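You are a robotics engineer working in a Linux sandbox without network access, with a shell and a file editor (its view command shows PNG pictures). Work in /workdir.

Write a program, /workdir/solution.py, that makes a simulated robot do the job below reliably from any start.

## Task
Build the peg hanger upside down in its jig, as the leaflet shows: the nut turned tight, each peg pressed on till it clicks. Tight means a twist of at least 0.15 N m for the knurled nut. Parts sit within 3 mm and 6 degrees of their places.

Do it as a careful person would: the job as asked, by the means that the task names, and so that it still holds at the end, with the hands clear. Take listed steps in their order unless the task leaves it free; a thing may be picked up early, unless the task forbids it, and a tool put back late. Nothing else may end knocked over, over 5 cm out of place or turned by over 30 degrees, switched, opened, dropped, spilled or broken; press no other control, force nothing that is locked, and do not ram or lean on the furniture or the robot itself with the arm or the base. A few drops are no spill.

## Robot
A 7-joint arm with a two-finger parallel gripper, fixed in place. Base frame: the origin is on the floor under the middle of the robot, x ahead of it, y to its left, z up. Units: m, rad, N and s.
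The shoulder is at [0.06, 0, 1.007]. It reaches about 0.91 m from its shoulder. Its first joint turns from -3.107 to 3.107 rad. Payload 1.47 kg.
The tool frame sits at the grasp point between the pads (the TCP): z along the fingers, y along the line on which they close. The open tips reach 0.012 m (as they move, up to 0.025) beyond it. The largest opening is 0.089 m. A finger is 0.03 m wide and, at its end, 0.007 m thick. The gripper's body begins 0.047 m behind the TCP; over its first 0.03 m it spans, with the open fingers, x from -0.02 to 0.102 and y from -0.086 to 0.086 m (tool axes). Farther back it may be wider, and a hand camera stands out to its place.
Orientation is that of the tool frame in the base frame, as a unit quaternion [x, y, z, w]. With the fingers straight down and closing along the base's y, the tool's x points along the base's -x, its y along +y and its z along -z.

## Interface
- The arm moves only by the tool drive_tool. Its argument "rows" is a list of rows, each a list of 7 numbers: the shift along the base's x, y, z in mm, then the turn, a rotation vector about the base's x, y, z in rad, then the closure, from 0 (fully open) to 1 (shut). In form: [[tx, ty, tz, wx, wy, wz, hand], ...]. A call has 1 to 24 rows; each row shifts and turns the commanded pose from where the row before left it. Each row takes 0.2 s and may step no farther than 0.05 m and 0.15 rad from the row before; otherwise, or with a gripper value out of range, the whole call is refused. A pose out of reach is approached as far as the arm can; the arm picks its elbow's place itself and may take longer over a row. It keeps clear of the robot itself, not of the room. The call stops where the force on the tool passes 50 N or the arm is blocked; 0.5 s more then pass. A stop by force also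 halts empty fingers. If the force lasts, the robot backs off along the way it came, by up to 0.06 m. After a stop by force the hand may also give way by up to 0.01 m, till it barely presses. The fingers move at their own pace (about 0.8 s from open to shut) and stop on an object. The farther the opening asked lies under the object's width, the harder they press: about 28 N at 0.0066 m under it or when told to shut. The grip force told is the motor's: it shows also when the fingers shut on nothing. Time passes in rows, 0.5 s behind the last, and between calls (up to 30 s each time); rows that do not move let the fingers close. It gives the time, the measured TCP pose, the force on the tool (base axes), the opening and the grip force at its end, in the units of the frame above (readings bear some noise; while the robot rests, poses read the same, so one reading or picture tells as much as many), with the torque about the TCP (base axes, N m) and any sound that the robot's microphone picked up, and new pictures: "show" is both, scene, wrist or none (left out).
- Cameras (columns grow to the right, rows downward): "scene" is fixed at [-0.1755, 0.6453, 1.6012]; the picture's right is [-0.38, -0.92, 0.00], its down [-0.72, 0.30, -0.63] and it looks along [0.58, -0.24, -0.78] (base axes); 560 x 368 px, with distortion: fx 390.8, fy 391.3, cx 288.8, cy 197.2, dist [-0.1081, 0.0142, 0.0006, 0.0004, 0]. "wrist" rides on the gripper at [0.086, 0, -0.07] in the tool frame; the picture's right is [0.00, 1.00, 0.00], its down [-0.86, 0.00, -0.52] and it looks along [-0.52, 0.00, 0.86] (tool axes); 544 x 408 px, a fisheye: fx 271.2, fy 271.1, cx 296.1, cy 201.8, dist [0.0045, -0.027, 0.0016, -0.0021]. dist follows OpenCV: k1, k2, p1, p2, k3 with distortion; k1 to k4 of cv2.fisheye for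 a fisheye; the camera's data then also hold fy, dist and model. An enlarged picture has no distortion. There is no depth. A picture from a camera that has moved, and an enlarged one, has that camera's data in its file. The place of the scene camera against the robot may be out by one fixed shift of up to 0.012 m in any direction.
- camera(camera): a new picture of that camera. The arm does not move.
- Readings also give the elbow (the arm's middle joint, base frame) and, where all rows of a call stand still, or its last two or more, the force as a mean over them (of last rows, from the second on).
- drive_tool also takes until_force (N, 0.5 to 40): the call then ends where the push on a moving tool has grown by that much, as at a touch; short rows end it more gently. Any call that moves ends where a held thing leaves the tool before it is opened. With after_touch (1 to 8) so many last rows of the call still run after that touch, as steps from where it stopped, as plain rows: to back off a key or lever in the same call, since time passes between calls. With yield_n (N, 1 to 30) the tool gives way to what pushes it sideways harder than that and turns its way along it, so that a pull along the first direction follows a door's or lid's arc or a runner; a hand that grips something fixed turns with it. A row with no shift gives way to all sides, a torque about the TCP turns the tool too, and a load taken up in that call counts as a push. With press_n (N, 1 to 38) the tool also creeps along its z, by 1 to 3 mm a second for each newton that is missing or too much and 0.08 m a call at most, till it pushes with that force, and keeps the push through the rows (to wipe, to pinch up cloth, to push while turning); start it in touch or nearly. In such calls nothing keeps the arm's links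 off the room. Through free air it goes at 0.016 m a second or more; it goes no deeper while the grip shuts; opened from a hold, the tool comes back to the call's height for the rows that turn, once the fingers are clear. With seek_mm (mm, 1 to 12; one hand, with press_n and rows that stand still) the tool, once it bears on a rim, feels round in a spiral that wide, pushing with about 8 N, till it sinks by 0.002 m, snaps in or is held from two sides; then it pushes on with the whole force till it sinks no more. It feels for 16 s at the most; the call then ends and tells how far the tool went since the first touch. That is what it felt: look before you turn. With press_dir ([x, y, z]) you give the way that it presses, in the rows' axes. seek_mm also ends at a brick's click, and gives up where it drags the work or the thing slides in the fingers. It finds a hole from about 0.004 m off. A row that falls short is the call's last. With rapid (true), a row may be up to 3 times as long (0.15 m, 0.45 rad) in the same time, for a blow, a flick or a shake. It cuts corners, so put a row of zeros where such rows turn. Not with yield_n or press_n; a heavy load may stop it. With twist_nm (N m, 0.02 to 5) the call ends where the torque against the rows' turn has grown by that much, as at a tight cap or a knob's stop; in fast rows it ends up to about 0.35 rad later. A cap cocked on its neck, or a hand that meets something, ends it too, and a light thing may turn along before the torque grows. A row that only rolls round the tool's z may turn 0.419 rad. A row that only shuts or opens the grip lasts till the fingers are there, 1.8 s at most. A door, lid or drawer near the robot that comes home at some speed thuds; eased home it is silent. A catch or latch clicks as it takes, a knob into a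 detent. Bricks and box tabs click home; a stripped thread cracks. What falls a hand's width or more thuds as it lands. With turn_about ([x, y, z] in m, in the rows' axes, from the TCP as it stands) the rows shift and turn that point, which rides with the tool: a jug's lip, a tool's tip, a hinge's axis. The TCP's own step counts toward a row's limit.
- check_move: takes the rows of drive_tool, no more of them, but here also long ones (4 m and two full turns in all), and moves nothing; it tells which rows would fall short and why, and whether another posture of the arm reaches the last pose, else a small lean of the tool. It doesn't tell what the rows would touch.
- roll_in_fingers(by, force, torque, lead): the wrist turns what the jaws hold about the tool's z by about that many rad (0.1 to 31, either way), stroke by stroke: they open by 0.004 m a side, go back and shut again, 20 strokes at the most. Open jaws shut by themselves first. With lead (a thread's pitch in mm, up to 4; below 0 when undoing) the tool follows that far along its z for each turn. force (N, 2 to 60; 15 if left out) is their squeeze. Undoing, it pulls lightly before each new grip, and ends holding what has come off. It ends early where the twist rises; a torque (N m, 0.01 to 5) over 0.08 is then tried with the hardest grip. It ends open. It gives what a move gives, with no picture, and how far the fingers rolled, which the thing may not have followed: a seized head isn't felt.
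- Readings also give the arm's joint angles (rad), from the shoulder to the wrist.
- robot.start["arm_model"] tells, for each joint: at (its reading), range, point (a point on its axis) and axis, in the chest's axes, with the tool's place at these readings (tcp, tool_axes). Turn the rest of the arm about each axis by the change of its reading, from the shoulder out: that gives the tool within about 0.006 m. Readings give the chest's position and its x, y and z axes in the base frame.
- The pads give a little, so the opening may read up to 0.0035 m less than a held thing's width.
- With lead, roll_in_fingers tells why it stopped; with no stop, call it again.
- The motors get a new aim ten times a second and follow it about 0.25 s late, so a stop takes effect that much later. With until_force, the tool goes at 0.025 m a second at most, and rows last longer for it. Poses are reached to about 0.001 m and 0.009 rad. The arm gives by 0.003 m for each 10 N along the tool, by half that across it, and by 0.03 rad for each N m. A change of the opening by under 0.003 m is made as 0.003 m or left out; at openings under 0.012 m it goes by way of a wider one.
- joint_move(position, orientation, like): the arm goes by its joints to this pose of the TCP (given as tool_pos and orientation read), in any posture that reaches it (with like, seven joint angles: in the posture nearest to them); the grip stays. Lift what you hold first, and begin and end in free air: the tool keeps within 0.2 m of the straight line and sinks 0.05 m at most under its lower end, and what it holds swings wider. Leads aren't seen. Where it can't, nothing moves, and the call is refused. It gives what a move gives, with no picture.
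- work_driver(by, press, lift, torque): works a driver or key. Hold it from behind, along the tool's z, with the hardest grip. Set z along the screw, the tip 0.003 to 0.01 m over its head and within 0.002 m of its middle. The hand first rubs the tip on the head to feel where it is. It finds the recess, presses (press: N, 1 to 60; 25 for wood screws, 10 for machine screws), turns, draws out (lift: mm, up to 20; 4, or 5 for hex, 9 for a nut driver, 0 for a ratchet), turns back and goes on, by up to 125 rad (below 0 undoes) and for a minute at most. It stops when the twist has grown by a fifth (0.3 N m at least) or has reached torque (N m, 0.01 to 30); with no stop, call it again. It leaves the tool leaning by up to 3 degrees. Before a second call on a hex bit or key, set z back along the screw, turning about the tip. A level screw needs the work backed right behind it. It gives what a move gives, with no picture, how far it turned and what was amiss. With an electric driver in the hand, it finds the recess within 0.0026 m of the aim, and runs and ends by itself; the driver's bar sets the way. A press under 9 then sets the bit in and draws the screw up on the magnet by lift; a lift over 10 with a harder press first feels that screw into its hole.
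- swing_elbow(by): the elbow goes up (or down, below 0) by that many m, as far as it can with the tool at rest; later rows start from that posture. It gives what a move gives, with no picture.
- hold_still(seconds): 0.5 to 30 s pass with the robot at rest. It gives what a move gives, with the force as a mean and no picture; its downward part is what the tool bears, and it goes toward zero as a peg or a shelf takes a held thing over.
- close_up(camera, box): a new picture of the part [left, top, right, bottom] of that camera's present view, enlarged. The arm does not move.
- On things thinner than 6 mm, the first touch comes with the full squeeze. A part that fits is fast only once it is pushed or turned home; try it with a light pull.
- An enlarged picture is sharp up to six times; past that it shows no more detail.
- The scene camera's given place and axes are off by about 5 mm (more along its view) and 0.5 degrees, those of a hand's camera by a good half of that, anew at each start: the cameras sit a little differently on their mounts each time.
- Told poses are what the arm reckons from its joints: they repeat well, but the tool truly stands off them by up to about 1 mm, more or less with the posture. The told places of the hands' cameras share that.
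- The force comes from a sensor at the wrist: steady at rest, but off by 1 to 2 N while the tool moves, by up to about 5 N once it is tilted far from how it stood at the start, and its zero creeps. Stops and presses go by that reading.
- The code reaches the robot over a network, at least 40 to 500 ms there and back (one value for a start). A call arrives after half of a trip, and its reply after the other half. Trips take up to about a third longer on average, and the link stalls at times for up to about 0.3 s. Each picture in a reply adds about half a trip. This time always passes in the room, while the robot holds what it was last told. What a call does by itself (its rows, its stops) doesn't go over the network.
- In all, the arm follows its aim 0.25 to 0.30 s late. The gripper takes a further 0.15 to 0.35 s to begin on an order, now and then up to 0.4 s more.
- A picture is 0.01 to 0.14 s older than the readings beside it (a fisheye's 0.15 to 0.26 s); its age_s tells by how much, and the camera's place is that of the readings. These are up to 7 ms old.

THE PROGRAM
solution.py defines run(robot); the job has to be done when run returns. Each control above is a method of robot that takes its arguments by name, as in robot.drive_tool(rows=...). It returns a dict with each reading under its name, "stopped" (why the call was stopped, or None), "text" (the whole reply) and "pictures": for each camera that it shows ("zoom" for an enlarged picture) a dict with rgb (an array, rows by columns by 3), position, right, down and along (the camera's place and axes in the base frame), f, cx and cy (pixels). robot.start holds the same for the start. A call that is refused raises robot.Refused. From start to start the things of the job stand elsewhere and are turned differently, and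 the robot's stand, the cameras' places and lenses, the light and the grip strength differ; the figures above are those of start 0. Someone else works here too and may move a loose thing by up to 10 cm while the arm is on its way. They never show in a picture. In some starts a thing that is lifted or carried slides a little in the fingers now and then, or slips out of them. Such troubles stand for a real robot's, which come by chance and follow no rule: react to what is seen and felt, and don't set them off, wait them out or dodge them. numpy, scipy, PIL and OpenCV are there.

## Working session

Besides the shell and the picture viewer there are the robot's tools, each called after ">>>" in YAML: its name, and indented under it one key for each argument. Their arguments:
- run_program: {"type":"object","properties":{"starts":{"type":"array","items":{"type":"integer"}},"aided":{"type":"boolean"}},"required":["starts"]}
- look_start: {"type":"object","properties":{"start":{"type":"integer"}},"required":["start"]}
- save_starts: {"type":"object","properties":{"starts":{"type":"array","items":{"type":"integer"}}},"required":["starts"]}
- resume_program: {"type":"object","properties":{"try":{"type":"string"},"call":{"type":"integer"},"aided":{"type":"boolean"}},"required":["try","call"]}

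Start 0 reads:
time_s: 0.0
tool_pos: [0.3899, 0.0373, 1.0616]
orientation: [0.0, 1.0, 0.0, 0.0]
ft_force: [0.0, 0.0, 0.0]
torque: [0.0, 0.0, 0.0]
grip_width: 0.0887
grasp_force: 0.0
joint angles: [1.311, -0.85, -0.785, 2.197, -0.562, 1.614, -2.442]
elbow: [0.045, -0.199, 1.2279]
chest position: [-0.0002, -0.0001, 1.007]
chest axes: [[1.0, 0.0, 0.0], [0.0, 1.0, 0.0], [0.0, 0.0, 1.0]]
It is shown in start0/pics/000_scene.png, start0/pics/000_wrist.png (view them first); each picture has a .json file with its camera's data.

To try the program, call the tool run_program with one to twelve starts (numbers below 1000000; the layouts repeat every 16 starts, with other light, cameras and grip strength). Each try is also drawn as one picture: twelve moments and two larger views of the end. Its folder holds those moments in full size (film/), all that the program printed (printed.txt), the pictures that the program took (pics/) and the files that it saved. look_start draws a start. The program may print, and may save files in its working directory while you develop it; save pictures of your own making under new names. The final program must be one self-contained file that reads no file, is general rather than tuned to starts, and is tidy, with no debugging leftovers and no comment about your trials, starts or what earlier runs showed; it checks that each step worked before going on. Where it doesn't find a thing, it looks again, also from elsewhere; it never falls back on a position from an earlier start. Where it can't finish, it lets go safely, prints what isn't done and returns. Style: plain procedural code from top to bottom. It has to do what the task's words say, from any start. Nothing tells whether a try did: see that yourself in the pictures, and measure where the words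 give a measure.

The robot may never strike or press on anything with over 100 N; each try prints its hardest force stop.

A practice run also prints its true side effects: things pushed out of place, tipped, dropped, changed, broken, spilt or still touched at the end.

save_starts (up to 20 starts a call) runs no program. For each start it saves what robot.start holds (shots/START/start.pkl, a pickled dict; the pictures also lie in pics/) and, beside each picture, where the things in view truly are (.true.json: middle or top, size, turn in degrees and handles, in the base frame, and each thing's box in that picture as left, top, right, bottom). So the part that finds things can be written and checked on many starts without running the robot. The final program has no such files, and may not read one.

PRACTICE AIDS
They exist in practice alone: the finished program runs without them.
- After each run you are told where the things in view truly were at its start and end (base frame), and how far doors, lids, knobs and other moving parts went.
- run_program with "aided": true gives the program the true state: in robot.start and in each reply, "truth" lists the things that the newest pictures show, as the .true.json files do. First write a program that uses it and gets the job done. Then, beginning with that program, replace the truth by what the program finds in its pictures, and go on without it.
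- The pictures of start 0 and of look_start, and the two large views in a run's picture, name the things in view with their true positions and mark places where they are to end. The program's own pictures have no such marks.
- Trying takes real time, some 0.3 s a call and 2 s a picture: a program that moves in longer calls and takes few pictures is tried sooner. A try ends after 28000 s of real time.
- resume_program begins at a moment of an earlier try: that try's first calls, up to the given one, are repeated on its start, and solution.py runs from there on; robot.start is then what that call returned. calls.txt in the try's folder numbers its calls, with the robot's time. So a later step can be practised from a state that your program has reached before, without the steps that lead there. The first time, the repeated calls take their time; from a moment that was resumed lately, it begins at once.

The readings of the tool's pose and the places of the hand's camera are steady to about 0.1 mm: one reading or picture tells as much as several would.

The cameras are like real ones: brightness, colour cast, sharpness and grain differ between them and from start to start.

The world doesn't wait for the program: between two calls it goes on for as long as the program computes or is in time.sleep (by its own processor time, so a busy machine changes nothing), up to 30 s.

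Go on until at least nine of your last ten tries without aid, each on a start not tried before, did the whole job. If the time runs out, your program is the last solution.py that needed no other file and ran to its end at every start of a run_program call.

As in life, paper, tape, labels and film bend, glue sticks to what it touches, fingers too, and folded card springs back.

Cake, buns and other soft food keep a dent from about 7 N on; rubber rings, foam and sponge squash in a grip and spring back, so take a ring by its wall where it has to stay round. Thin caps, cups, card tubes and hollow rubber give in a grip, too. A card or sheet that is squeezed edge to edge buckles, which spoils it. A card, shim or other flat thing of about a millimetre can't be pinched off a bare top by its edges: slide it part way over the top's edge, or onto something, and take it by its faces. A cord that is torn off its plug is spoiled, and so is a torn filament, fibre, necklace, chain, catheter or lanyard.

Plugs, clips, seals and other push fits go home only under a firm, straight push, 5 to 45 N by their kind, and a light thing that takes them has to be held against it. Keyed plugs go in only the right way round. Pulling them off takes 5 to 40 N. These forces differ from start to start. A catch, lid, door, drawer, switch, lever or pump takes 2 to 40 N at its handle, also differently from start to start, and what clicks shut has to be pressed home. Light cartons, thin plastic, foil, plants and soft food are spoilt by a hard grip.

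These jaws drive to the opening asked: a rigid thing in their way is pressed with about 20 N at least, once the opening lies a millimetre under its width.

```bash
cd /workdir; ls -laR . | head -50; cat start0/pics/*.json; nproc; free -g; python3 -V
```

```text
.:
total 16
drwxr-xr-x  4 agent agent 4096 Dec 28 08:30 .
drwxr-xr-x 22 root  root  4096 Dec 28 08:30 ..
drwxr-xr-x  2 agent agent 4096 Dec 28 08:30 pics
drwxr-xr-x  3 agent agent 4096 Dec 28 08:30 start0

./pics:
total 8
drwxr-xr-x 2 agent agent 4096 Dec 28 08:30 .
drwxr-xr-x 4 agent agent 4096 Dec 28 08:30 ..

./start0:
total 12
drwxr-xr-x 3 agent agent 4096 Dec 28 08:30 .
drwxr-xr-x 4 agent agent 4096 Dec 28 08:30 ..
drwxr-xr-x 2 agent agent 4096 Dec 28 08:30 pics

./start0/pics:
total 692
drwxr-xr-x 2 agent agent   4096 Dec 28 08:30 .
drwxr-xr-x 3 agent agent   4096 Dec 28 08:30 ..
-rw-r--r-- 1 agent agent    276 Jan  1  1970 000_scene.json
-rw-r--r-- 1 agent agent 362351 Jan  1  1970 000_scene.png
-rw-r--r-- 1 agent agent    271 Jan  1  1970 000_wrist.json
-rw-r--r-- 1 agent agent 324366 Jan  1  1970 000_wrist.png
{"position": [-0.1755, 0.6453, 1.6012], "right": [-0.3828, -0.9238, 0.0], "down": [-0.7206, 0.2986, -0.6258], "along": [0.5781, -0.2396, -0.78], "f": 390.8, "cx": 288.8, "cy": 197.2, "fy": 391.3, "dist": [-0.1081, 0.0142, 0.0006, 0.0004, 0], "model": "radial", "age_s": 0.058}{"position": [0.304, 0.0373, 1.131], "right": [-0.0015, 1.0, -0.0011], "down": [0.8562, 0.0019, 0.5167], "along": [0.5167, -0.0001, -0.8562], "f": 271.2, "cx": 296.1, "cy": 201.8, "fy": 271.1, "dist": [0.0045, -0.027, 0.0016, -0.0021], "model": "fisheye", "age_s": 0.164}2
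               total        used        free      shared  buff/cache   available
Mem:               3           0           3           0           0           3
Swap:              0           0           0
Python 3.13.15
```

View /workdir/start0/pics/000_scene.png

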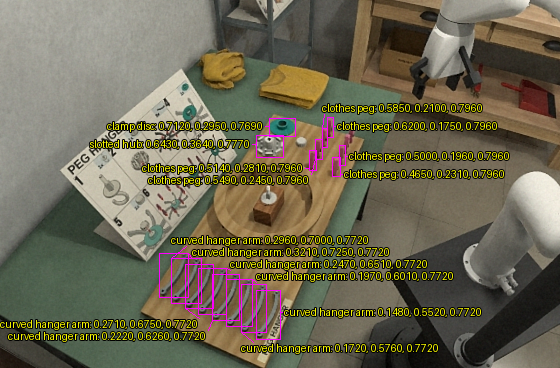

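View /workdir/start0/pics/000_wrist.png

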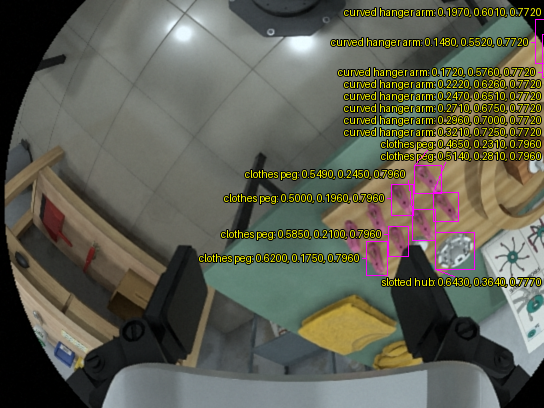

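>>> save_starts:
  starts: [0,1,2,3,4,5,6,7,8,9,10,11,12,13,14,15]

```text
shots/0: start.pkl, pics/000_scene.true.json, pics/000_wrist.true.json
shots/1: start.pkl, pics/000_scene.true.json, pics/000_wrist.true.json
shots/2: start.pkl, pics/000_scene.true.json, pics/000_wrist.true.json
shots/3: start.pkl, pics/000_scene.true.json, pics/000_wrist.true.json
shots/4: start.pkl, pics/000_scene.true.json, pics/000_wrist.true.json
shots/5: start.pkl, pics/000_scene.true.json, pics/000_wrist.true.json
shots/6: start.pkl, pics/000_scene.true.json, pics/000_wrist.true.json
shots/7: start.pkl, pics/000_scene.true.json, pics/000_wrist.true.json
shots/8: start.pkl, pics/000_scene.true.json, pics/000_wrist.true.json
shots/9: start.pkl, pics/000_scene.true.json, pics/000_wrist.true.json
shots/10: start.pkl, pics/000_scene.true.json, pics/000_wrist.true.json
shots/11: start.pkl, pics/000_scene.true.json, pics/000_wrist.true.json
shots/12: start.pkl, pics/000_scene.true.json, pics/000_wrist.true.json
shots/13: start.pkl, pics/000_scene.true.json, pics/000_wrist.true.json
shots/14: start.pkl, pics/000_scene.true.json, pics/000_wrist.true.json
shots/15: start.pkl, pics/000_scene.true.json, pics/000_wrist.true.json
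```

>>> look_start:
  start: 1

```text
time_s: 0.0
tool_pos: [0.4196, 0.3295, 1.0679]
orientation: [-0.001, 1.0, 0.0, 0.001]
ft_force: [0.0, 0.0, 0.0]
torque: [0.0, 0.0, 0.0]
grip_width: 0.0888
grasp_force: 0.0
joint angles: [0.702, 0.03, 0.042, 1.719, -0.003, 1.393, -2.4]
elbow: [0.1049, 0.041, 1.298]
chest position: [0.0, -0.0, 1.0071]
chest axes: [[1.0, 0.0, 0.0], [0.0, 1.0, 0.0], [0.0, 0.0, 1.0]]
pictures: runs/002_start1/pics/000_scene.png, runs/002_start1/pics/000_wrist.png
```

```bash
cd /workdir; cat shots/0/pics/000_scene.true.json; echo; python3 -c "
import pickle
d=pickle.load(open('shots/0/start.pkl','rb'))
for k,v in d.items():
    if k=='pictures':
        for c,p in v.items(): print(c,{a:(b if a!='rgb' else b.shape) for a,b in p.items()})
    else: print(k,v)
"; pip list 2>/dev/null
```

```text
{"time_s": 0.0, "things": [{"name": "slotted hub", "centre": [0.643, 0.364, 0.777], "size": [0.084, 0.084, 0.033], "yaw": -45.0, "tilt": 0, "foot_top_z": [0.761, 0.794], "box": [256, 135, 283, 157]}, {"name": "curved hanger arm", "centre": [0.321, 0.725, 0.772], "size": [0.11, 0.04, 0.022], "yaw": -58.0, "tilt": 0, "foot_top_z": [0.761, 0.783], "box": [159, 253, 188, 297]}, {"name": "curved hanger arm", "centre": [0.296, 0.7, 0.772], "size": [0.11, 0.04, 0.022], "yaw": -58.0, "tilt": 0, "foot_top_z": [0.761, 0.783], "box": [171, 258, 201, 303]}, {"name": "curved hanger arm", "centre": [0.271, 0.675, 0.772], "size": [0.11, 0.04, 0.022], "yaw": -58.0, "tilt": 0, "foot_top_z": [0.761, 0.783], "box": [185, 264, 213, 308]}, {"name": "curved hanger arm", "centre": [0.247, 0.651, 0.772], "size": [0.11, 0.04, 0.022], "yaw": -58.0, "tilt": 0, "foot_top_z": [0.761, 0.783], "box": [198, 268, 226, 314]}, {"name": "curved hanger arm", "centre": [0.222, 0.626, 0.772], "size":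 [0.11, 0.04, 0.022], "yaw": -58.0, "tilt": 0, "foot_top_z": [0.761, 0.783], "box": [212, 274, 239, 320]}, {"name": "curved hanger arm", "centre": [0.197, 0.601, 0.772], "size": [0.11, 0.04, 0.022], "yaw": -58.0, "tilt": 0, "foot_top_z": [0.761, 0.783], "box": [226, 279, 252, 326]}, {"name": "curved hanger arm", "centre": [0.172, 0.576, 0.772], "size": [0.11, 0.04, 0.022], "yaw": -58.0, "tilt": 0, "foot_top_z": [0.761, 0.783], "box": [241, 284, 266, 332]}, {"name": "curved hanger arm", "centre": [0.148, 0.552, 0.772], "size": [0.11, 0.04, 0.022], "yaw": -58.0, "tilt": 0, "foot_top_z": [0.761, 0.783], "box": [256, 290, 280, 339]}, {"name": "clamp disc", "centre": [0.712, 0.295, 0.769], "size": [0.084, 0.084, 0.017], "yaw": -45.0, "tilt": 0, "foot_top_z": [0.761, 0.778], "box": [269, 118, 295, 136]}, {"name": "clothes peg", "centre": [0.514, 0.281, 0.796], "size": [0.023, 0.014, 0.07], "yaw": -45.0, "tilt": 0, "foot_top_z": [0.761, 0.831], "box": [309, 150, 316, 170]}, {"name": "clothes peg", "centre": [0.549, 0.245, 0.796], "size": [0.023, 0.014, 0.07], "yaw": -45.0, "tilt": 0, "foot_top_z": [0.761, 0.831], "box": [315, 139, 322, 159]}, {"name": "clothes peg", "centre": [0.585, 0.21, 0.796], "size": [0.023, 0.014, 0.07], "yaw": -45.0, "tilt": 0, "foot_top_z": [0.761, 0.831], "box": [322, 128, 327, 147]}, {"name": "clothes peg", "centre": [0.62, 0.175, 0.796], "size": [0.023, 0.014, 0.07], "yaw": -45.0, "tilt": 0, "foot_top_z": [0.761, 0.831], "box": [327, 117, 333, 137]}, {"name": "clothes peg", "centre": [0.465, 0.231, 0.796], "size": [0.023, 0.014, 0.07], "yaw": -45.0, "tilt": 0, "foot_top_z": [0.761, 0.831], "box": [332, 157, 340, 176]}, {"name": "clothes peg", "centre": [0.5, 0.196, 0.796], "size": [0.023, 0.014, 0.07], "yaw": -45.0, "tilt": 0, "foot_top_z": [0.761, 0.831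], "box": [339, 145, 345, 165]}]}
stopped None
text time_s: 0.0
tool_pos: [0.3899, 0.0373, 1.0616]
orientation: [0.0, 1.0, 0.0, 0.0]
ft_force: [0.0, 0.0, 0.0]
torque: [0.0, 0.0, 0.0]
grip_width: 0.0887
grasp_force: 0.0
joint angles: [1.311, -0.85, -0.785, 2.197, -0.562, 1.614, -2.442]
elbow: [0.045, -0.199, 1.2279]
chest position: [-0.0002, -0.0001, 1.007]
chest axes: [[1.0, 0.0, 0.0], [0.0, 1.0, 0.0], [0.0, 0.0, 1.0]]
time_s 0.0
tool_pos [0.3899, 0.0373, 1.0616]
orientation [0.0, 1.0, 0.0, 0.0]
ft_force [0.0, 0.0, 0.0]
torque [0.0, 0.0, 0.0]
grip_width 0.0887
grasp_force 0.0
joint angles [1.311, -0.85, -0.785, 2.197, -0.562, 1.614, -2.442]
elbow [0.045, -0.199, 1.2279]
chest position [-0.0002, -0.0001, 1.007]
chest axes [[1.0, 0.0, 0.0], [0.0, 1.0, 0.0], [0.0, 0.0, 1.0]]
scene {'position': array([-0.1755,  0.6453,  1.6012]), 'right': array([-0.3828, -0.9238,  0.    ]), 'down': array([-0.7206,  0.2986, -0.6258]), 'along': array([ 0.5781, -0.2396, -0.78  ]), 'f': 390.8, 'cx': 288.8, 'cy': 197.2, 'fy': 391.3, 'dist': array([-0.1081,  0.0142,  0.0006,  0.0004,  0.    ]), 'model': 'radial', 'age_s': 0.058, 'rgb': (368, 560, 3)}
wrist {'position': array([0.304 , 0.0373, 1.131 ]), 'right': array([-0.0015,  1.    , -0.0011]), 'down': array([0.8562, 0.0019, 0.5167]), 'along': array([ 5.167e-01, -1.000e-04, -8.562e-01]), 'f': 271.2, 'cx': 296.1, 'cy': 201.8, 'fy': 271.1, 'dist': array([ 0.0045, -0.027 ,  0.0016, -0.0021]), 'model': 'fisheye', 'age_s': 0.164, 'rgb': (408, 544, 3)}
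arm_model {'at': [1.31039, -0.8505, -0.78575, 2.19789, -0.5613, 1.61373, -2.44206], 'range': [[-3.05433, 3.05433], [-2.02458, 2.05949], [-3.05433, 3.05433], [-0.05236, 3.15905], [-3.05433, 3.05433], [-1.65806, 3.10669], [-3.05433, 3.05433]], 'point': [[0.06, 0.0, 0.0], [0.06, 0.0, 0.0], [0.0033, -0.2128, 0.1933], [0.0455, -0.1987, 0.2212], [0.3316, -0.0116, 0.3015], [0.3316, -0.0116, 0.3015], [0.3898, 0.0373, 0.2045]], 'axis': [[0.0, 0.0, 1.0], [-0.9663, 0.2574, 0.0], [-0.1935, -0.7263, 0.6596], [-0.563, 0.6328, 0.5316], [0.7641, 0.6436, 0.0431], [-0.6442, 0.7648, -0.0002], [0.0003, 0.0, -1.0]], 'slides': [False, False, False, False, False, False, False], 'tcp': [0.3898, 0.0373, 0.0547], 'tool_axes': [[-1.0, -0.0004, -0.0003], [-0.0004, 1.0, 0.0], [0.0003, 0.0, -1.0]]}
```

```bash
cd /workdir; python3 -c "
from PIL import Image
for j in range(2):
  W=Image.new('RGB',(560*3,368*3))
  for i in range(8):
    W.paste(Image.open(f'shots/{i+8*j}/pics/000_scene.png'),((i%3)*560,(i//3)*368))
  W.save(f'pics/all{j}.png')
"
```

```text
(no output)
```

View /workdir/pics/all0.png

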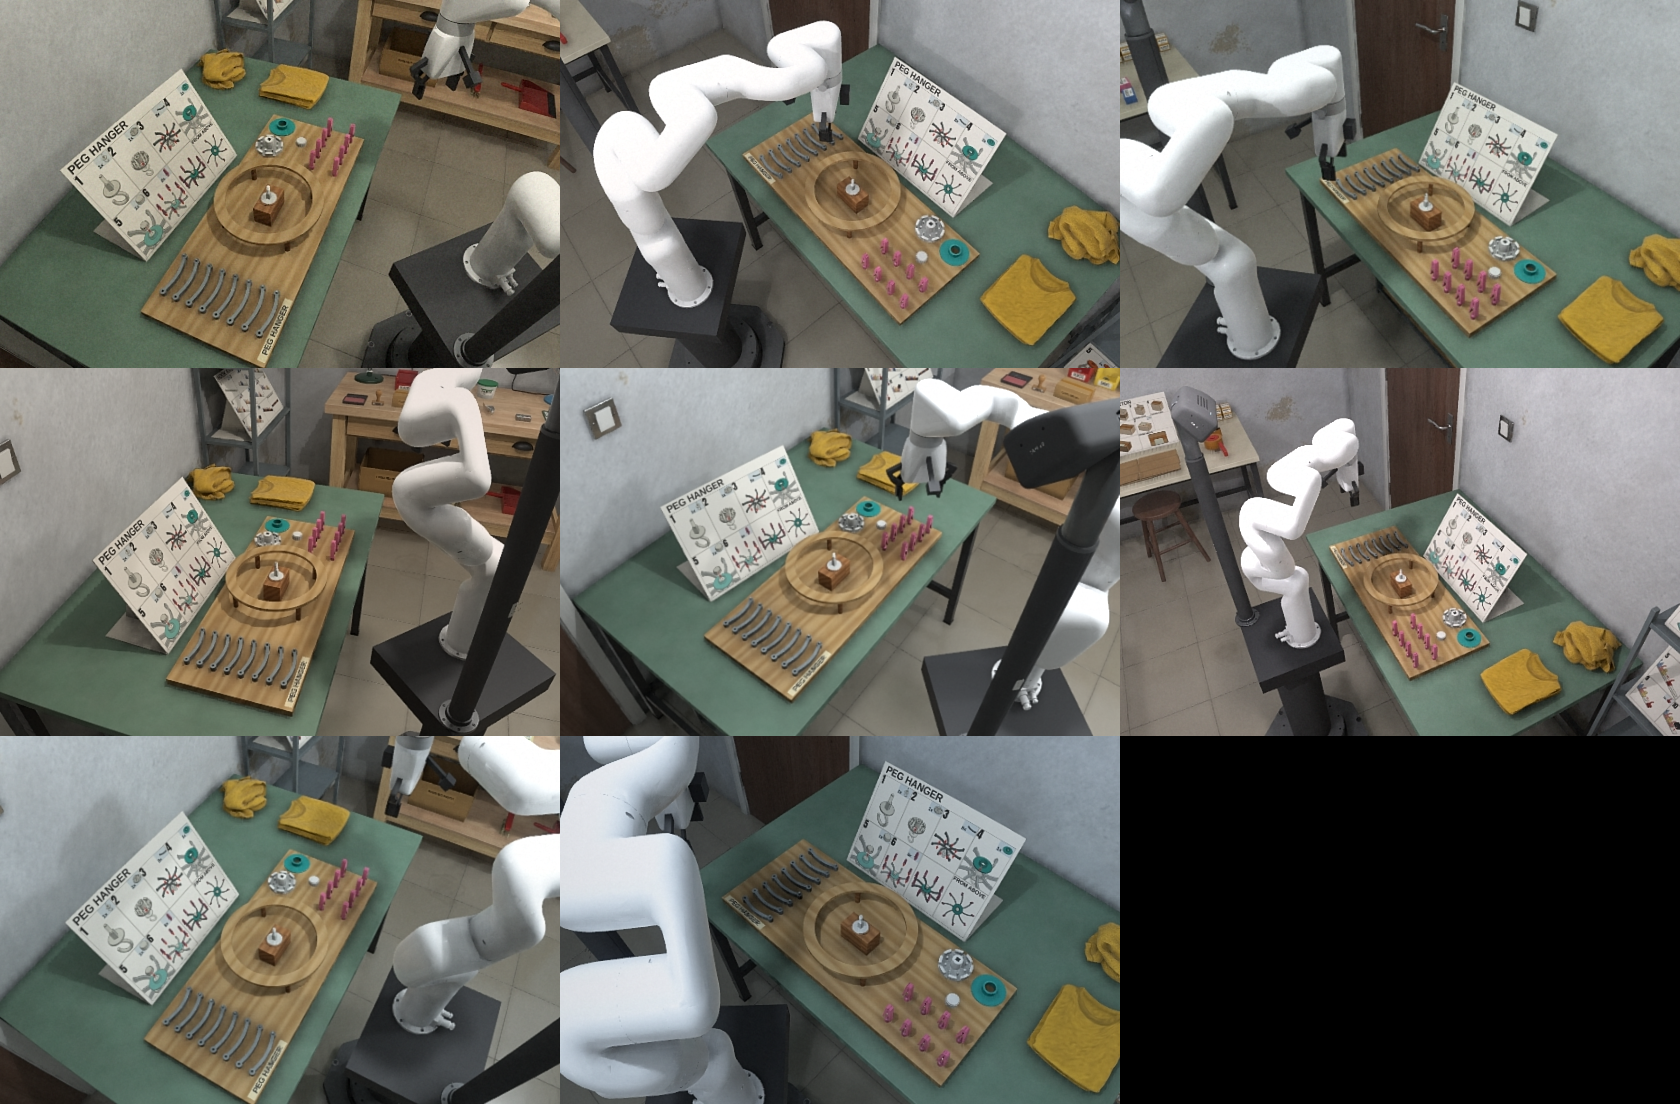

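View /workdir/pics/all1.png

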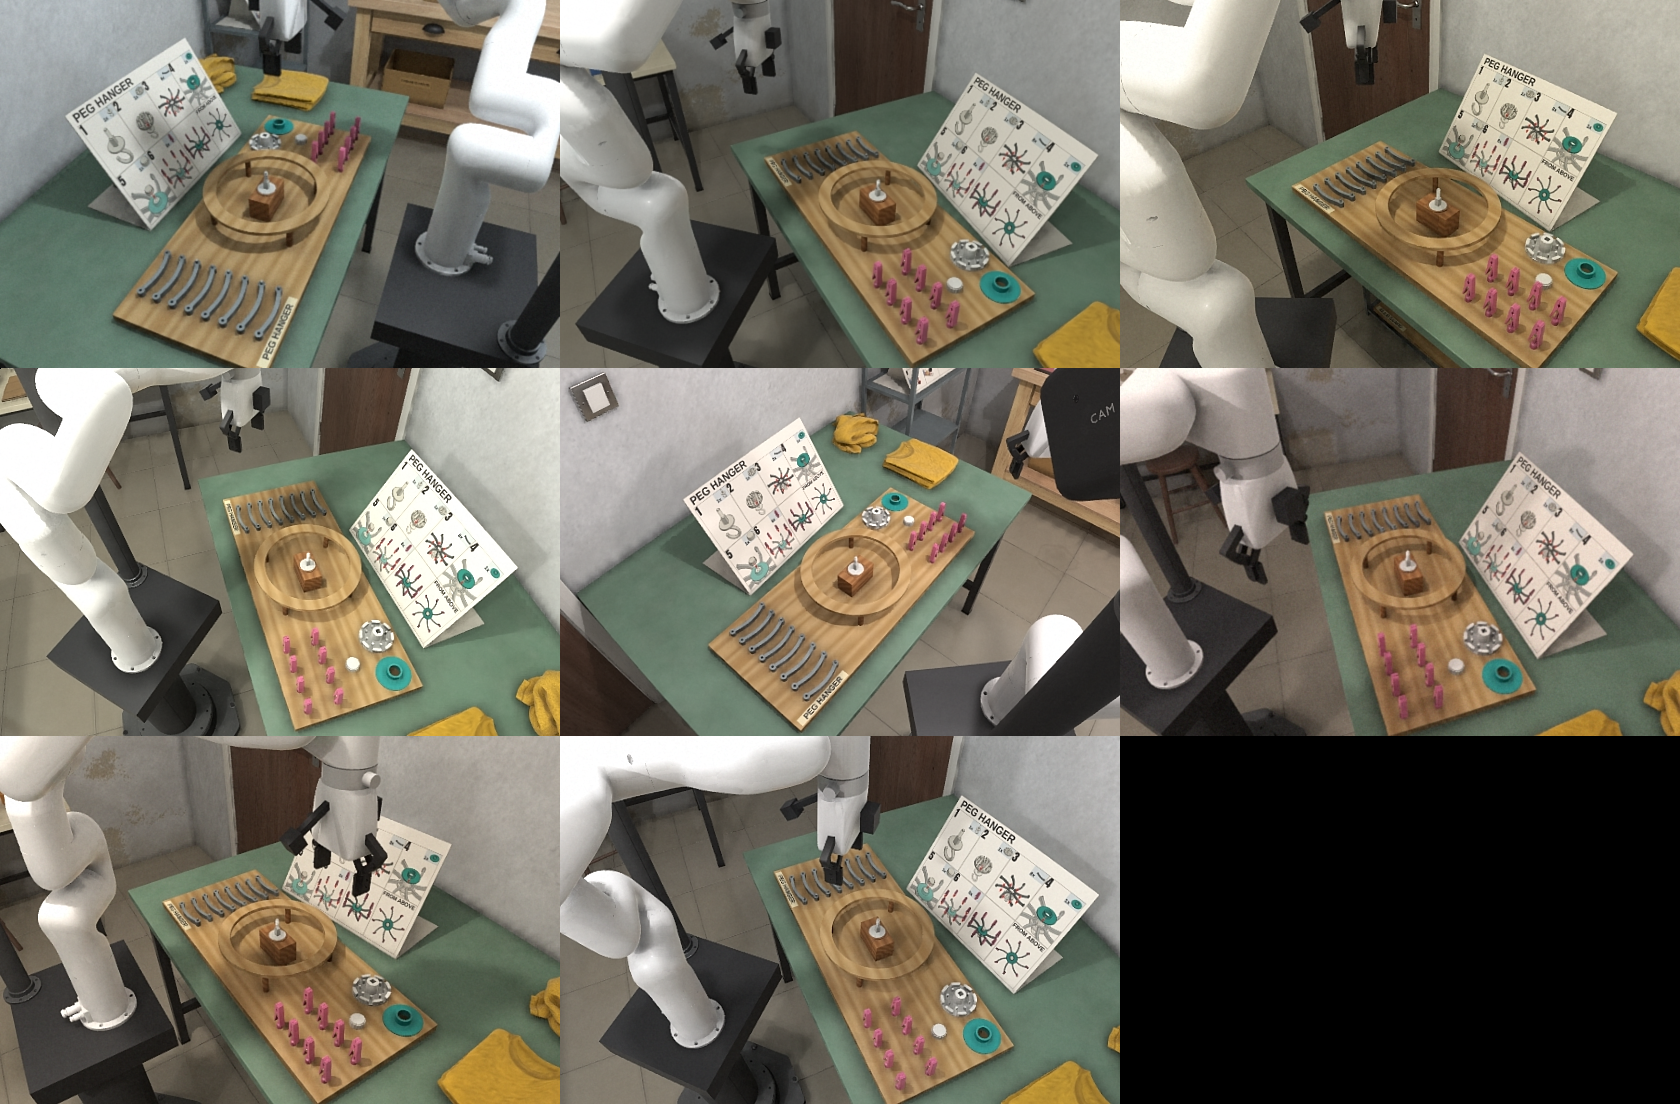

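```bash
cd /workdir; python3 -c "
import json,pickle,numpy as np
for i in range(16):
    d=pickle.load(open(f'shots/{i}/start.pkl','rb'))
    print('---',i,d['tool_pos'],d['orientation'],d['joint angles'],d['chest position'], d['pictures']['scene']['position'],d['pictures']['scene']['f'],d['pictures']['wrist']['f'],d['pictures']['wrist']['rgb'].shape)
    T={}
    for c in ['scene','wrist']:
        for t in json.load(open(f'shots/{i}/pics/000_{c}.true.json'))['things']:
            T[(t['name'],tuple(t['centre']))]=t
    names={}
    for (n,c),t in T.items(): names.setdefault(n,[]).append(t)
    for n,ts in names.items():
        print('  ',n,len(ts),ts[0]['size'],[(t['centre'],t['yaw']) for t in ts[:3]], {k:v for k,v in ts[0].items() if k not in ('name','centre','size','yaw','box')})
"
```

```text
--- 0 [0.3899, 0.0373, 1.0616] [0.0, 1.0, 0.0, 0.0] [1.311, -0.85, -0.785, 2.197, -0.562, 1.614, -2.442] [-0.0002, -0.0001, 1.007] [-0.1755  0.6453  1.6012] 390.8 271.2 (408, 544, 3)
   slotted hub 1 [0.084, 0.084, 0.033] [([0.643, 0.364, 0.777], -45.0)] {'tilt': 0, 'foot_top_z': [0.761, 0.794]}
   curved hanger arm 8 [0.11, 0.04, 0.022] [([0.321, 0.725, 0.772], -58.0), ([0.296, 0.7, 0.772], -58.0), ([0.271, 0.675, 0.772], -58.0)] {'tilt': 0, 'foot_top_z': [0.761, 0.783]}
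   clamp disc 1 [0.084, 0.084, 0.017] [([0.712, 0.295, 0.769], -45.0)] {'tilt': 0, 'foot_top_z': [0.761, 0.778]}
   clothes peg 6 [0.023, 0.014, 0.07] [([0.514, 0.281, 0.796], -45.0), ([0.549, 0.245, 0.796], -45.0), ([0.585, 0.21, 0.796], -45.0)] {'tilt': 0, 'foot_top_z': [0.761, 0.831]}
--- 1 [0.4196, 0.3295, 1.0679] [-0.001, 1.0, 0.0, 0.001] [0.702, 0.03, 0.042, 1.719, -0.003, 1.393, -2.4] [0.0, -0.0, 1.0071] [ 0.546  -0.5079  1.9558] 477.6 271.2 (408, 544, 3)
   slotted hub 1 [0.084, 0.084, 0.033] [([0.713, 0.223, 0.777], -45.0)] {'tilt': 0, 'foot_top_z': [0.761, 0.794]}
   curved hanger arm 8 [0.11, 0.04, 0.022] [([0.392, 0.583, 0.772], -58.0), ([0.367, 0.559, 0.772], -58.0), ([0.342, 0.534, 0.772], -58.0)] {'tilt': 0, 'foot_top_z': [0.761, 0.783]}
   clamp disc 1 [0.084, 0.084, 0.017] [([0.783, 0.153, 0.769], -45.0)] {'tilt': 0, 'foot_top_z': [0.761, 0.778]}
   clothes peg 6 [0.023, 0.014, 0.07] [([0.585, 0.139, 0.796], -45.0), ([0.62, 0.104, 0.796], -45.0), ([0.655, 0.069, 0.796], -45.0)] {'tilt': 0, 'foot_top_z': [0.761, 0.831]}
--- 2 [0.209, 0.2973, 1.0527] [0.0, 1.0, 0.0, 0.0] [1.101, -0.501, 0.003, 2.265, 0.002, 1.377, -2.037] [0.0001, 0.0, 1.007] [ 0.5165 -0.6011  1.7149] 477.6 271.2 (408, 544, 3)
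   slotted hub 1 [0.084, 0.084, 0.033] [([0.643, 0.364, 0.777], -45.0)] {'tilt': 0, 'foot_top_z': [0.761, 0.794]}
   curved hanger arm 8 [0.11, 0.04, 0.022] [([0.321, 0.725, 0.772], -58.0), ([0.296, 0.7, 0.772], -58.0), ([0.271, 0.675, 0.772], -58.0)] {'tilt': 0, 'foot_top_z': [0.761, 0.783]}
   clamp disc 1 [0.084, 0.084, 0.017] [([0.712, 0.295, 0.769], -45.0)] {'tilt': 0, 'foot_top_z': [0.761, 0.778]}
   clothes peg 6 [0.023, 0.014, 0.07] [([0.514, 0.281, 0.796], -45.0), ([0.549, 0.245, 0.796], -45.0), ([0.585, 0.21, 0.796], -45.0)] {'tilt': 0, 'foot_top_z': [0.761, 0.831]}
--- 3 [0.3759, -0.0765, 1.1479] [0.0, 1.0, 0.001, 0.001] [-1.588, -0.843, 0.73, 1.923, 0.55, 1.868, 2.267] [0.0, 0.0001, 1.0069] [-0.476   0.7955  1.6613] 477.6 271.2 (408, 544, 3)
   slotted hub 1 [0.084, 0.084, 0.033] [([0.678, 0.258, 0.777], -45.0)] {'tilt': 0, 'foot_top_z': [0.761, 0.794]}
   curved hanger arm 8 [0.11, 0.04, 0.022] [([0.356, 0.619, 0.772], -58.0), ([0.331, 0.594, 0.772], -58.0), ([0.307, 0.569, 0.772], -58.0)] {'tilt': 0, 'foot_top_z': [0.761, 0.783]}
   clamp disc 1 [0.084, 0.084, 0.017] [([0.747, 0.189, 0.769], -45.0)] {'tilt': 0, 'foot_top_z': [0.761, 0.778]}
   clothes peg 6 [0.023, 0.014, 0.07] [([0.549, 0.175, 0.796], -45.0), ([0.585, 0.139, 0.796], -45.0), ([0.62, 0.104, 0.796], -45.0)] {'tilt': 0, 'foot_top_z': [0.761, 0.831]}
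--- 4 [0.4224, 0.2039, 1.0763] [0.0, 1.0, 0.001, 0.0] [1.155, -0.258, -0.559, 1.951, -0.136, 1.412, -2.508] [-0.0001, 0.0, 1.007] [-0.4773  0.5058  1.7969] 477.6 271.2 (408, 544, 3)
   slotted hub 1 [0.084, 0.084, 0.033] [([0.678, 0.329, 0.777], -45.0)] {'tilt': 0, 'foot_top_z': [0.761, 0.794]}
   curved hanger arm 8 [0.11, 0.04, 0.022] [([0.356, 0.69, 0.772], -58.0), ([0.331, 0.665, 0.772], -58.0), ([0.307, 0.64, 0.772], -58.0)] {'tilt': 0, 'foot_top_z': [0.761, 0.783]}
   clamp disc 1 [0.084, 0.084, 0.017] [([0.747, 0.26, 0.769], -45.0)] {'tilt': 0, 'foot_top_z': [0.761, 0.778]}
   clothes peg 6 [0.023, 0.014, 0.07] [([0.549, 0.245, 0.796], -45.0), ([0.585, 0.21, 0.796], -45.0), ([0.62, 0.175, 0.796], -45.0)] {'tilt': 0, 'foot_top_z': [0.761, 0.831]}
--- 5 [0.3598, 0.2232, 1.0987] [-0.001, 1.0, 0.0, 0.0] [0.878, -0.356, -0.19, 2.012, -0.066, 1.48, -2.438] [0.0001, 0.0001, 1.0071] [-0.11   -1.1362  2.0421] 477.6 271.2 (408, 544, 3)
   slotted hub 1 [0.084, 0.084, 0.033] [([0.562, -0.197, 0.777], -90.0)] {'tilt': 0, 'foot_top_z': [0.761, 0.794]}
   curved hanger arm 8 [0.11, 0.04, 0.022] [([0.589, 0.286, 0.772], -103.0), ([0.554, 0.286, 0.772], -103.0), ([0.519, 0.286, 0.772], -103.0)] {'tilt': 0, 'foot_top_z': [0.761, 0.783]}
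   clamp disc 1 [0.084, 0.084, 0.017] [([0.562, -0.295, 0.769], -90.0)] {'tilt': 0, 'foot_top_z': [0.761, 0.778]}
   clothes peg 6 [0.023, 0.014, 0.07] [([0.412, -0.165, 0.796], -90.0), ([0.412, -0.215, 0.796], -90.0), ([0.412, -0.265, 0.796], -90.0)] {'tilt': 0, 'foot_top_z': [0.761, 0.831]}
--- 6 [0.297, -0.2986, 1.0974] [0.001, 1.0, 0.0, 0.0] [-0.871, -0.323, -0.023, 1.995, -0.007, 1.471, 2.251] [-0.0001, 0.0001, 1.0069] [0.147  0.5077 1.6575] 393.4 271.2 (408, 544, 3)
   slotted hub 1 [0.084, 0.084, 0.033] [([0.562, -0.197, 0.777], -90.0)] {'tilt': 0, 'foot_top_z': [0.761, 0.794]}
   curved hanger arm 8 [0.11, 0.04, 0.022] [([0.589, 0.286, 0.772], -103.0), ([0.554, 0.286, 0.772], -103.0), ([0.519, 0.286, 0.772], -103.0)] {'tilt': 0, 'foot_top_z': [0.761, 0.783]}
   clamp disc 1 [0.084, 0.084, 0.017] [([0.562, -0.295, 0.769], -90.0)] {'tilt': 0, 'foot_top_z': [0.761, 0.778]}
   clothes peg 6 [0.023, 0.014, 0.07] [([0.412, -0.165, 0.796], -90.0), ([0.412, -0.215, 0.796], -90.0), ([0.412, -0.265, 0.796], -90.0)] {'tilt': 0, 'foot_top_z': [0.761, 0.831]}
--- 7 [0.0218, 0.3739, 1.1408] [0.0, 1.0, 0.0, 0.0] [1.642, -0.316, 0.024, 1.862, 0.007, 1.595, -1.477] [-0.0001, -0.0001, 1.0068] [ 0.2991 -0.2213  1.6873] 437.7 271.2 (408, 544, 3)
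   slotted hub 1 [0.084, 0.084, 0.033] [([0.572, 0.293, 0.777], -45.0)] {'tilt': 0, 'foot_top_z': [0.761, 0.794]}
   curved hanger arm 8 [0.11, 0.04, 0.022] [([0.25, 0.654, 0.772], -58.0), ([0.225, 0.629, 0.772], -58.0), ([0.201, 0.605, 0.772], -58.0)] {'tilt': 0, 'foot_top_z': [0.761, 0.783]}
   clamp disc 1 [0.084, 0.084, 0.017] [([0.641, 0.224, 0.769], -45.0)] {'tilt': 0, 'foot_top_z': [0.761, 0.778]}
   clothes peg 6 [0.023, 0.014, 0.07] [([0.443, 0.21, 0.796], -45.0), ([0.479, 0.175, 0.796], -45.0), ([0.514, 0.139, 0.796], -45.0)] {'tilt': 0, 'foot_top_z': [0.761, 0.831]}
--- 8 [0.4257, 0.0071, 1.1219] [0.001, 1.0, -0.001, 0.002] [1.518, -0.86, -0.871, 1.904, -0.644, 1.819, -2.466] [-0.0001, -0.0, 1.0071] [0.1383 0.6913 1.4612] 444.5 271.2 (408, 544, 3)
   slotted hub 1 [0.084, 0.084, 0.033] [([0.562, -0.197, 0.777], -90.0)] {'tilt': 0, 'foot_top_z': [0.761, 0.794]}
   curved hanger arm 8 [0.11, 0.04, 0.022] [([0.589, 0.286, 0.772], -103.0), ([0.554, 0.286, 0.772], -103.0), ([0.519, 0.286, 0.772], -103.0)] {'tilt': 0, 'foot_top_z': [0.761, 0.783]}
   clamp disc 1 [0.084, 0.084, 0.017] [([0.562, -0.295, 0.769], -90.0)] {'tilt': 0, 'foot_top_z': [0.761, 0.778]}
   clothes peg 6 [0.023, 0.014, 0.07] [([0.412, -0.165, 0.796], -90.0), ([0.412, -0.215, 0.796], -90.0), ([0.412, -0.265, 0.796], -90.0)] {'tilt': 0, 'foot_top_z': [0.761, 0.831]}
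--- 9 [0.0824, 0.3949, 1.0542] [0.0, 1.0, 0.0, 0.0] [1.513, -0.284, 0.002, 2.082, 0.0, 1.342, -1.627] [0.0001, -0.0, 1.007] [ 0.5344 -0.428   1.4639] 433.3 271.2 (408, 544, 3)
   slotted hub 1 [0.084, 0.084, 0.033] [([0.607, 0.258, 0.777], -45.0)] {'tilt': 0, 'foot_top_z': [0.761, 0.794]}
   curved hanger arm 8 [0.11, 0.04, 0.022] [([0.285, 0.619, 0.772], -58.0), ([0.261, 0.594, 0.772], -58.0), ([0.236, 0.569, 0.772], -58.0)] {'tilt': 0, 'foot_top_z': [0.761, 0.783]}
   clamp disc 1 [0.084, 0.084, 0.017] [([0.677, 0.189, 0.769], -45.0)] {'tilt': 0, 'foot_top_z': [0.761, 0.778]}
   clothes peg 6 [0.023, 0.014, 0.07] [([0.479, 0.175, 0.796], -45.0), ([0.514, 0.139, 0.796], -45.0), ([0.549, 0.104, 0.796], -45.0)] {'tilt': 0, 'foot_top_z': [0.761, 0.831]}
--- 10 [0.2437, 0.4076, 1.1443] [0.0, 1.0, 0.0, 0.0] [1.136, -0.072, 0.01, 1.611, 0.0, 1.602, -1.995] [0.0001, -0.0, 1.0069] [ 0.3208 -0.3697  1.4639] 453.5 271.2 (408, 544, 3)
   slotted hub 1 [0.084, 0.084, 0.033] [([0.607, 0.329, 0.777], -45.0)] {'tilt': 0, 'foot_top_z': [0.761, 0.794]}
   curved hanger arm 8 [0.11, 0.04, 0.022] [([0.285, 0.69, 0.772], -58.0), ([0.261, 0.665, 0.772], -58.0), ([0.236, 0.64, 0.772], -58.0)] {'tilt': 0, 'foot_top_z': [0.761, 0.783]}
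   clamp disc 1 [0.084, 0.084, 0.017] [([0.677, 0.26, 0.769], -45.0)] {'tilt': 0, 'foot_top_z': [0.761, 0.778]}
   clothes peg 6 [0.023, 0.014, 0.07] [([0.479, 0.245, 0.796], -45.0), ([0.514, 0.21, 0.796], -45.0), ([0.549, 0.175, 0.796], -45.0)] {'tilt': 0, 'foot_top_z': [0.761, 0.831]}
--- 11 [0.1472, 0.4399, 1.1117] [0.0, 1.0, -0.001, 0.0] [1.365, -0.091, 0.009, 1.726, 0.002, 1.506, -1.768] [-0.0001, -0.0002, 1.007] [ 0.5713 -0.2056  1.6361] 396.8 271.2 (408, 544, 3)
   slotted hub 1 [0.084, 0.084, 0.033] [([0.572, 0.293, 0.777], -45.0)] {'tilt': 0, 'foot_top_z': [0.761, 0.794]}
   curved hanger arm 8 [0.11, 0.04, 0.022] [([0.25, 0.654, 0.772], -58.0), ([0.225, 0.629, 0.772], -58.0), ([0.201, 0.605, 0.772], -58.0)] {'tilt': 0, 'foot_top_z': [0.761, 0.783]}
   clamp disc 1 [0.084, 0.084, 0.017] [([0.641, 0.224, 0.769], -45.0)] {'tilt': 0, 'foot_top_z': [0.761, 0.778]}
   clothes peg 6 [0.023, 0.014, 0.07] [([0.443, 0.21, 0.796], -45.0), ([0.479, 0.175, 0.796], -45.0), ([0.514, 0.139, 0.796], -45.0)] {'tilt': 0, 'foot_top_z': [0.761, 0.831]}
--- 12 [0.3882, -0.0532, 1.1288] [0.0, 1.0, 0.0, -0.001] [1.185, -0.85, -0.761, 1.972, -0.564, 1.817, -2.67] [0.0001, -0.0001, 1.007] [-0.2041  0.3679  1.6169] 402.4 271.2 (408, 544, 3)
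   slotted hub 1 [0.084, 0.084, 0.033] [([0.643, 0.223, 0.777], -45.0)] {'tilt': 0, 'foot_top_z': [0.761, 0.794]}
   curved hanger arm 8 [0.11, 0.04, 0.022] [([0.321, 0.583, 0.772], -58.0), ([0.296, 0.559, 0.772], -58.0), ([0.271, 0.534, 0.772], -58.0)] {'tilt': 0, 'foot_top_z': [0.761, 0.783]}
   clamp disc 1 [0.084, 0.084, 0.017] [([0.712, 0.153, 0.769], -45.0)] {'tilt': 0, 'foot_top_z': [0.761, 0.778]}
   clothes peg 6 [0.023, 0.014, 0.07] [([0.514, 0.139, 0.796], -45.0), ([0.549, 0.104, 0.796], -45.0), ([0.585, 0.069, 0.796], -45.0)] {'tilt': 0, 'foot_top_z': [0.761, 0.831]}
--- 13 [0.3751, 0.1126, 1.1067] [0.0, 1.0, 0.0, 0.001] [1.201, -0.614, -0.586, 2.075, -0.326, 1.595, -2.449] [0.0, 0.0, 1.0069] [ 0.7513 -0.2122  1.5102] 416.4 271.2 (408, 544, 3)
   slotted hub 1 [0.084, 0.084, 0.033] [([0.643, 0.364, 0.777], -45.0)] {'tilt': 0, 'foot_top_z': [0.761, 0.794]}
   curved hanger arm 8 [0.11, 0.04, 0.022] [([0.321, 0.725, 0.772], -58.0), ([0.296, 0.7, 0.772], -58.0), ([0.271, 0.675, 0.772], -58.0)] {'tilt': 0, 'foot_top_z': [0.761, 0.783]}
   clamp disc 1 [0.084, 0.084, 0.017] [([0.712, 0.295, 0.769], -45.0)] {'tilt': 0, 'foot_top_z': [0.761, 0.778]}
   clothes peg 6 [0.023, 0.014, 0.07] [([0.514, 0.281, 0.796], -45.0), ([0.549, 0.245, 0.796], -45.0), ([0.585, 0.21, 0.796], -45.0)] {'tilt': 0, 'foot_top_z': [0.761, 0.831]}
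--- 14 [0.445, -0.2956, 1.1048] [0.0, 1.0, 0.0, 0.001] [-0.707, 0.031, 0.052, 1.609, -0.002, 1.499, 2.487] [-0.0, 0.0001, 1.007] [ 0.04   -0.7313  1.463 ] 434.5 271.2 (408, 544, 3)
   slotted hub 1 [0.084, 0.084, 0.033] [([0.562, -0.297, 0.777], -90.0)] {'tilt': 0, 'foot_top_z': [0.761, 0.794]}
   curved hanger arm 8 [0.11, 0.04, 0.022] [([0.589, 0.186, 0.772], -103.0), ([0.554, 0.186, 0.772], -103.0), ([0.519, 0.186, 0.772], -103.0)] {'tilt': 0, 'foot_top_z': [0.761, 0.783]}
   clamp disc 1 [0.084, 0.084, 0.017] [([0.562, -0.395, 0.769], -90.0)] {'tilt': 0, 'foot_top_z': [0.761, 0.778]}
   clothes peg 6 [0.023, 0.014, 0.07] [([0.412, -0.265, 0.796], -90.0), ([0.412, -0.315, 0.796], -90.0), ([0.412, -0.365, 0.796], -90.0)] {'tilt': 0, 'foot_top_z': [0.761, 0.831]}
--- 15 [0.336, 0.239, 1.1241] [0.0, 1.0, 0.0, 0.001] [0.801, -0.363, -0.066, 1.951, -0.024, 1.553, -2.403] [0.0001, -0.0, 1.0071] [ 0.5461 -0.2706  1.6187] 416.6 271.2 (408, 544, 3)
   slotted hub 1 [0.084, 0.084, 0.033] [([0.607, 0.258, 0.777], -45.0)] {'tilt': 0, 'foot_top_z': [0.761, 0.794]}
   curved hanger arm 8 [0.11, 0.04, 0.022] [([0.285, 0.619, 0.772], -58.0), ([0.261, 0.594, 0.772], -58.0), ([0.236, 0.569, 0.772], -58.0)] {'tilt': 0, 'foot_top_z': [0.761, 0.783]}
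   clamp disc 1 [0.084, 0.084, 0.017] [([0.677, 0.189, 0.769], -45.0)] {'tilt': 0, 'foot_top_z': [0.761, 0.778]}
   clothes peg 6 [0.023, 0.014, 0.07] [([0.479, 0.175, 0.796], -45.0), ([0.514, 0.139, 0.796], -45.0), ([0.549, 0.104, 0.796], -45.0)] {'tilt': 0, 'foot_top_z': [0.761, 0.831]}
```

```bash
cd /workdir; cat > solution.py <<'EOF'
import numpy as np
from scipy.spatial.transform import Rotation as Rot

def down(yaw, pitch=0.0):
    return Rot.from_euler('z', yaw) * Rot.from_euler('y', pitch) * Rot.from_quat([0, 1, 0, 0])

def go(robot, cur, p, R, hand=0.0, **kw):
    p0 = np.array(cur['tool_pos']); R0 = Rot.from_quat(cur['orientation'])
    d = (np.array(p) - p0) * 1000; w = (R * R0.inv()).as_rotvec()
    n = int(max(1, np.ceil(np.linalg.norm(d) / 40), np.ceil(np.linalg.norm(w) / 0.14)))
    rows = [[*(d / n), *(w / n), hand]] * n
    for i in range(0, n, 24):
        cur = robot.drive_tool(rows=[list(map(float, r)) for r in rows[i:i + 24]], **kw)
    return cur

def run(robot):
    cur = robot.start
    cur = go(robot, cur, [0.48, 0.03, 1.05], down(0, -0.3))
    print(cur['text'])
    r = robot.camera(camera='wrist'); print(r['text'])
    r = robot.close_up(camera='wrist', box=[160, 100, 432, 304]); print(r['text'])
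    print({k: (v if k != 'rgb' else v.shape) for k, v in r['pictures']['zoom'].items()})
    cur = go(robot, cur, [0.56, 0.03, 1.0], down(0, -0.3))
    r = robot.camera(camera='wrist')
    for y in (0.26, 0.03, -0.22):
        cur = go(robot, cur, [0.50, y, 0.92], down(0, 0.0))
        r = robot.camera(camera='wrist')
    print(cur['text'])
EOF
```

```text
(no output)
```

>>> run_program:
  starts: [5]
  aided: true

```text
start 5: the program ran to its end; ended at 11 s after 11 calls; force stops 0; side effects: none; picture: runs/003_start5/film.png
truly, at the start (base frame, m): slotted hub middle [0.562, -0.197, 0.777], turned -90.0 degrees; curved hanger arm middle [0.589, 0.286, 0.772], turned -103.0 degrees; curved hanger arm middle [0.554, 0.286, 0.772], turned -103.0 degrees; curved hanger arm middle [0.519, 0.286, 0.772], turned -103.0 degrees; curved hanger arm middle [0.484, 0.286, 0.772], turned -103.0 degrees; curved hanger arm middle [0.449, 0.286, 0.772], turned -103.0 degrees; curved hanger arm middle [0.414, 0.286, 0.772], turned -103.0 degrees; curved hanger arm middle [0.379, 0.286, 0.772], turned -103.0 degrees; curved hanger arm middle [0.344, 0.286, 0.772], turned -103.0 degrees; clamp disc middle [0.562, -0.295, 0.769], turned -90.0 degrees; clothes peg middle [0.412, -0.165, 0.796], turned -90.0 degrees; clothes peg middle [0.412, -0.215, 0.796], turned -90.0 degrees; clothes peg middle [0.412, -0.265, 0.796], turned -90.0 degrees; clothes peg middle [0.412, -0.315, 0.796], turned -90.0 degrees; clothes peg middle [0.342, -0.165, 0.796], turned -90.0 degrees; clothes peg middle [0.342, -0.215, 0.796], turned -90.0 degrees
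truly, at the end (base frame, m): slotted hub middle [0.562, -0.197, 0.777], turned -90.0 degrees; curved hanger arm middle [0.589, 0.286, 0.772], turned -103.0 degrees; curved hanger arm middle [0.554, 0.286, 0.772], turned -103.0 degrees; curved hanger arm middle [0.519, 0.286, 0.772], turned -103.0 degrees; curved hanger arm middle [0.484, 0.286, 0.772], turned -103.0 degrees; clamp disc middle [0.562, -0.295, 0.769], turned -90.0 degrees; clothes peg middle [0.412, -0.165, 0.796], turned -90.0 degrees; clothes peg middle [0.412, -0.215, 0.796], turned -90.0 degrees; clothes peg middle [0.412, -0.265, 0.796], turned -90.0 degrees; clothes peg middle [0.412, -0.315, 0.796], turned -90.0 degrees; clothes peg middle [0.342, -0.165, 0.796], turned -90.0 degrees; clothes peg middle [0.342, -0.215, 0.796], turned -90.0 degrees; clothes peg middle [0.342, -0.265, 0.796], turned -90.0 degrees; clothes peg middle [0.342, -0.315, 0.796], turned -90.0 degrees; knurled nut middle [0.478, -0.247, 0.769], turned -90.0 degrees; hanger hook middle [0.46, 0.025, 0.814], turned -90.0 degrees
time_s: 1.9
tool_pos: [0.4801, 0.0292, 1.0499]
orientation: [-0.001, 0.989, 0.001, 0.147]
ft_force: [0.3, -0.1, 0.2]
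torque: [-0.01, 0.03, 0.01]
grip_width: 0.0888
grasp_force: 0.0
joint angles: [0.684, -0.492, -0.504, 2.295, -0.339, 1.012, -2.805]
elbow: [0.0, -0.0821, 1.2872]
joints allow a turn about the tool's z of: [6.283, -0.873]
chest position: [0.0001, 0.0001, 1.0071]
chest axes: [[1.0, 0.0, -0.0001], [0.0, 1.0, 0.0], [0.0001, 0.0, 1.0]]
taken
1.72 times; it has an f, cx and cy of its own
{'position': array([0.3764, 0.0293, 1.0906]), 'right': array([-1.1e-03,  1.0e+00, -8.0e-04]), 'down': array([0.665 , 0.0013, 0.7469]), 'along': array([ 7.469e-01,  3.000e-04, -6.650e-01]), 'f': 467.8, 'cx': 272.1, 'cy': 271.4, 'age_s': 0.175, 'rgb': (544, 544, 3)}
time_s: 10.9
tool_pos: [0.5009, -0.2206, 0.9209]
orientation: [-0.003, 1.0, 0.001, 0.0]
ft_force: [0.1, 0.0, -0.1]
torque: [0.0, -0.01, 0.01]
grip_width: 0.0888
grasp_force: 0.1
joint angles: [1.407, -0.719, -1.616, 1.976, -0.766, 1.241, -3.068]
elbow: [0.0799, -0.2012, 1.226]
joints allow a turn about the tool's z of: [6.283, -0.175]
chest position: [0.0001, 0.0001, 1.0071]
chest axes: [[1.0, -0.0001, 0.0], [0.0001, 1.0, 0.0], [0.0, 0.0, 1.0]]
```

```bash
cd /workdir; ls -R runs/003_start5; cat runs/003_start5/calls.txt
```

```text
runs/003_start5:
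calls.txt
film
film.png
pics
printed.txt
solution.py

runs/003_start5/film:
00_0s.png
01_0s.png
02_0s.png
03_6s.png
04_6s.png
05_6s.png
06_6s.png
07_6s.png
08_6s.png
09_11s.png
10_11s.png
11_11s.png

runs/003_start5/pics:
000_scene.json
000_scene.png
000_wrist.json
000_wrist.png
002_wrist.json
002_wrist.png
003_zoom.json
003_zoom.png
005_wrist.json
005_wrist.png
008_wrist.json
008_wrist.png
010_wrist.json
010_wrist.png
012_wrist.json
012_wrist.png
1 1.9 s drive_tool
2 2.0 s camera
3 2.3 s close_up
4 3.8 s drive_tool
5 4.0 s camera
6 6.2 s drive_tool
7 6.4 s camera
8 8.4 s drive_tool
9 8.6 s camera
10 10.9 s drive_tool
11 11.1 s camera
```

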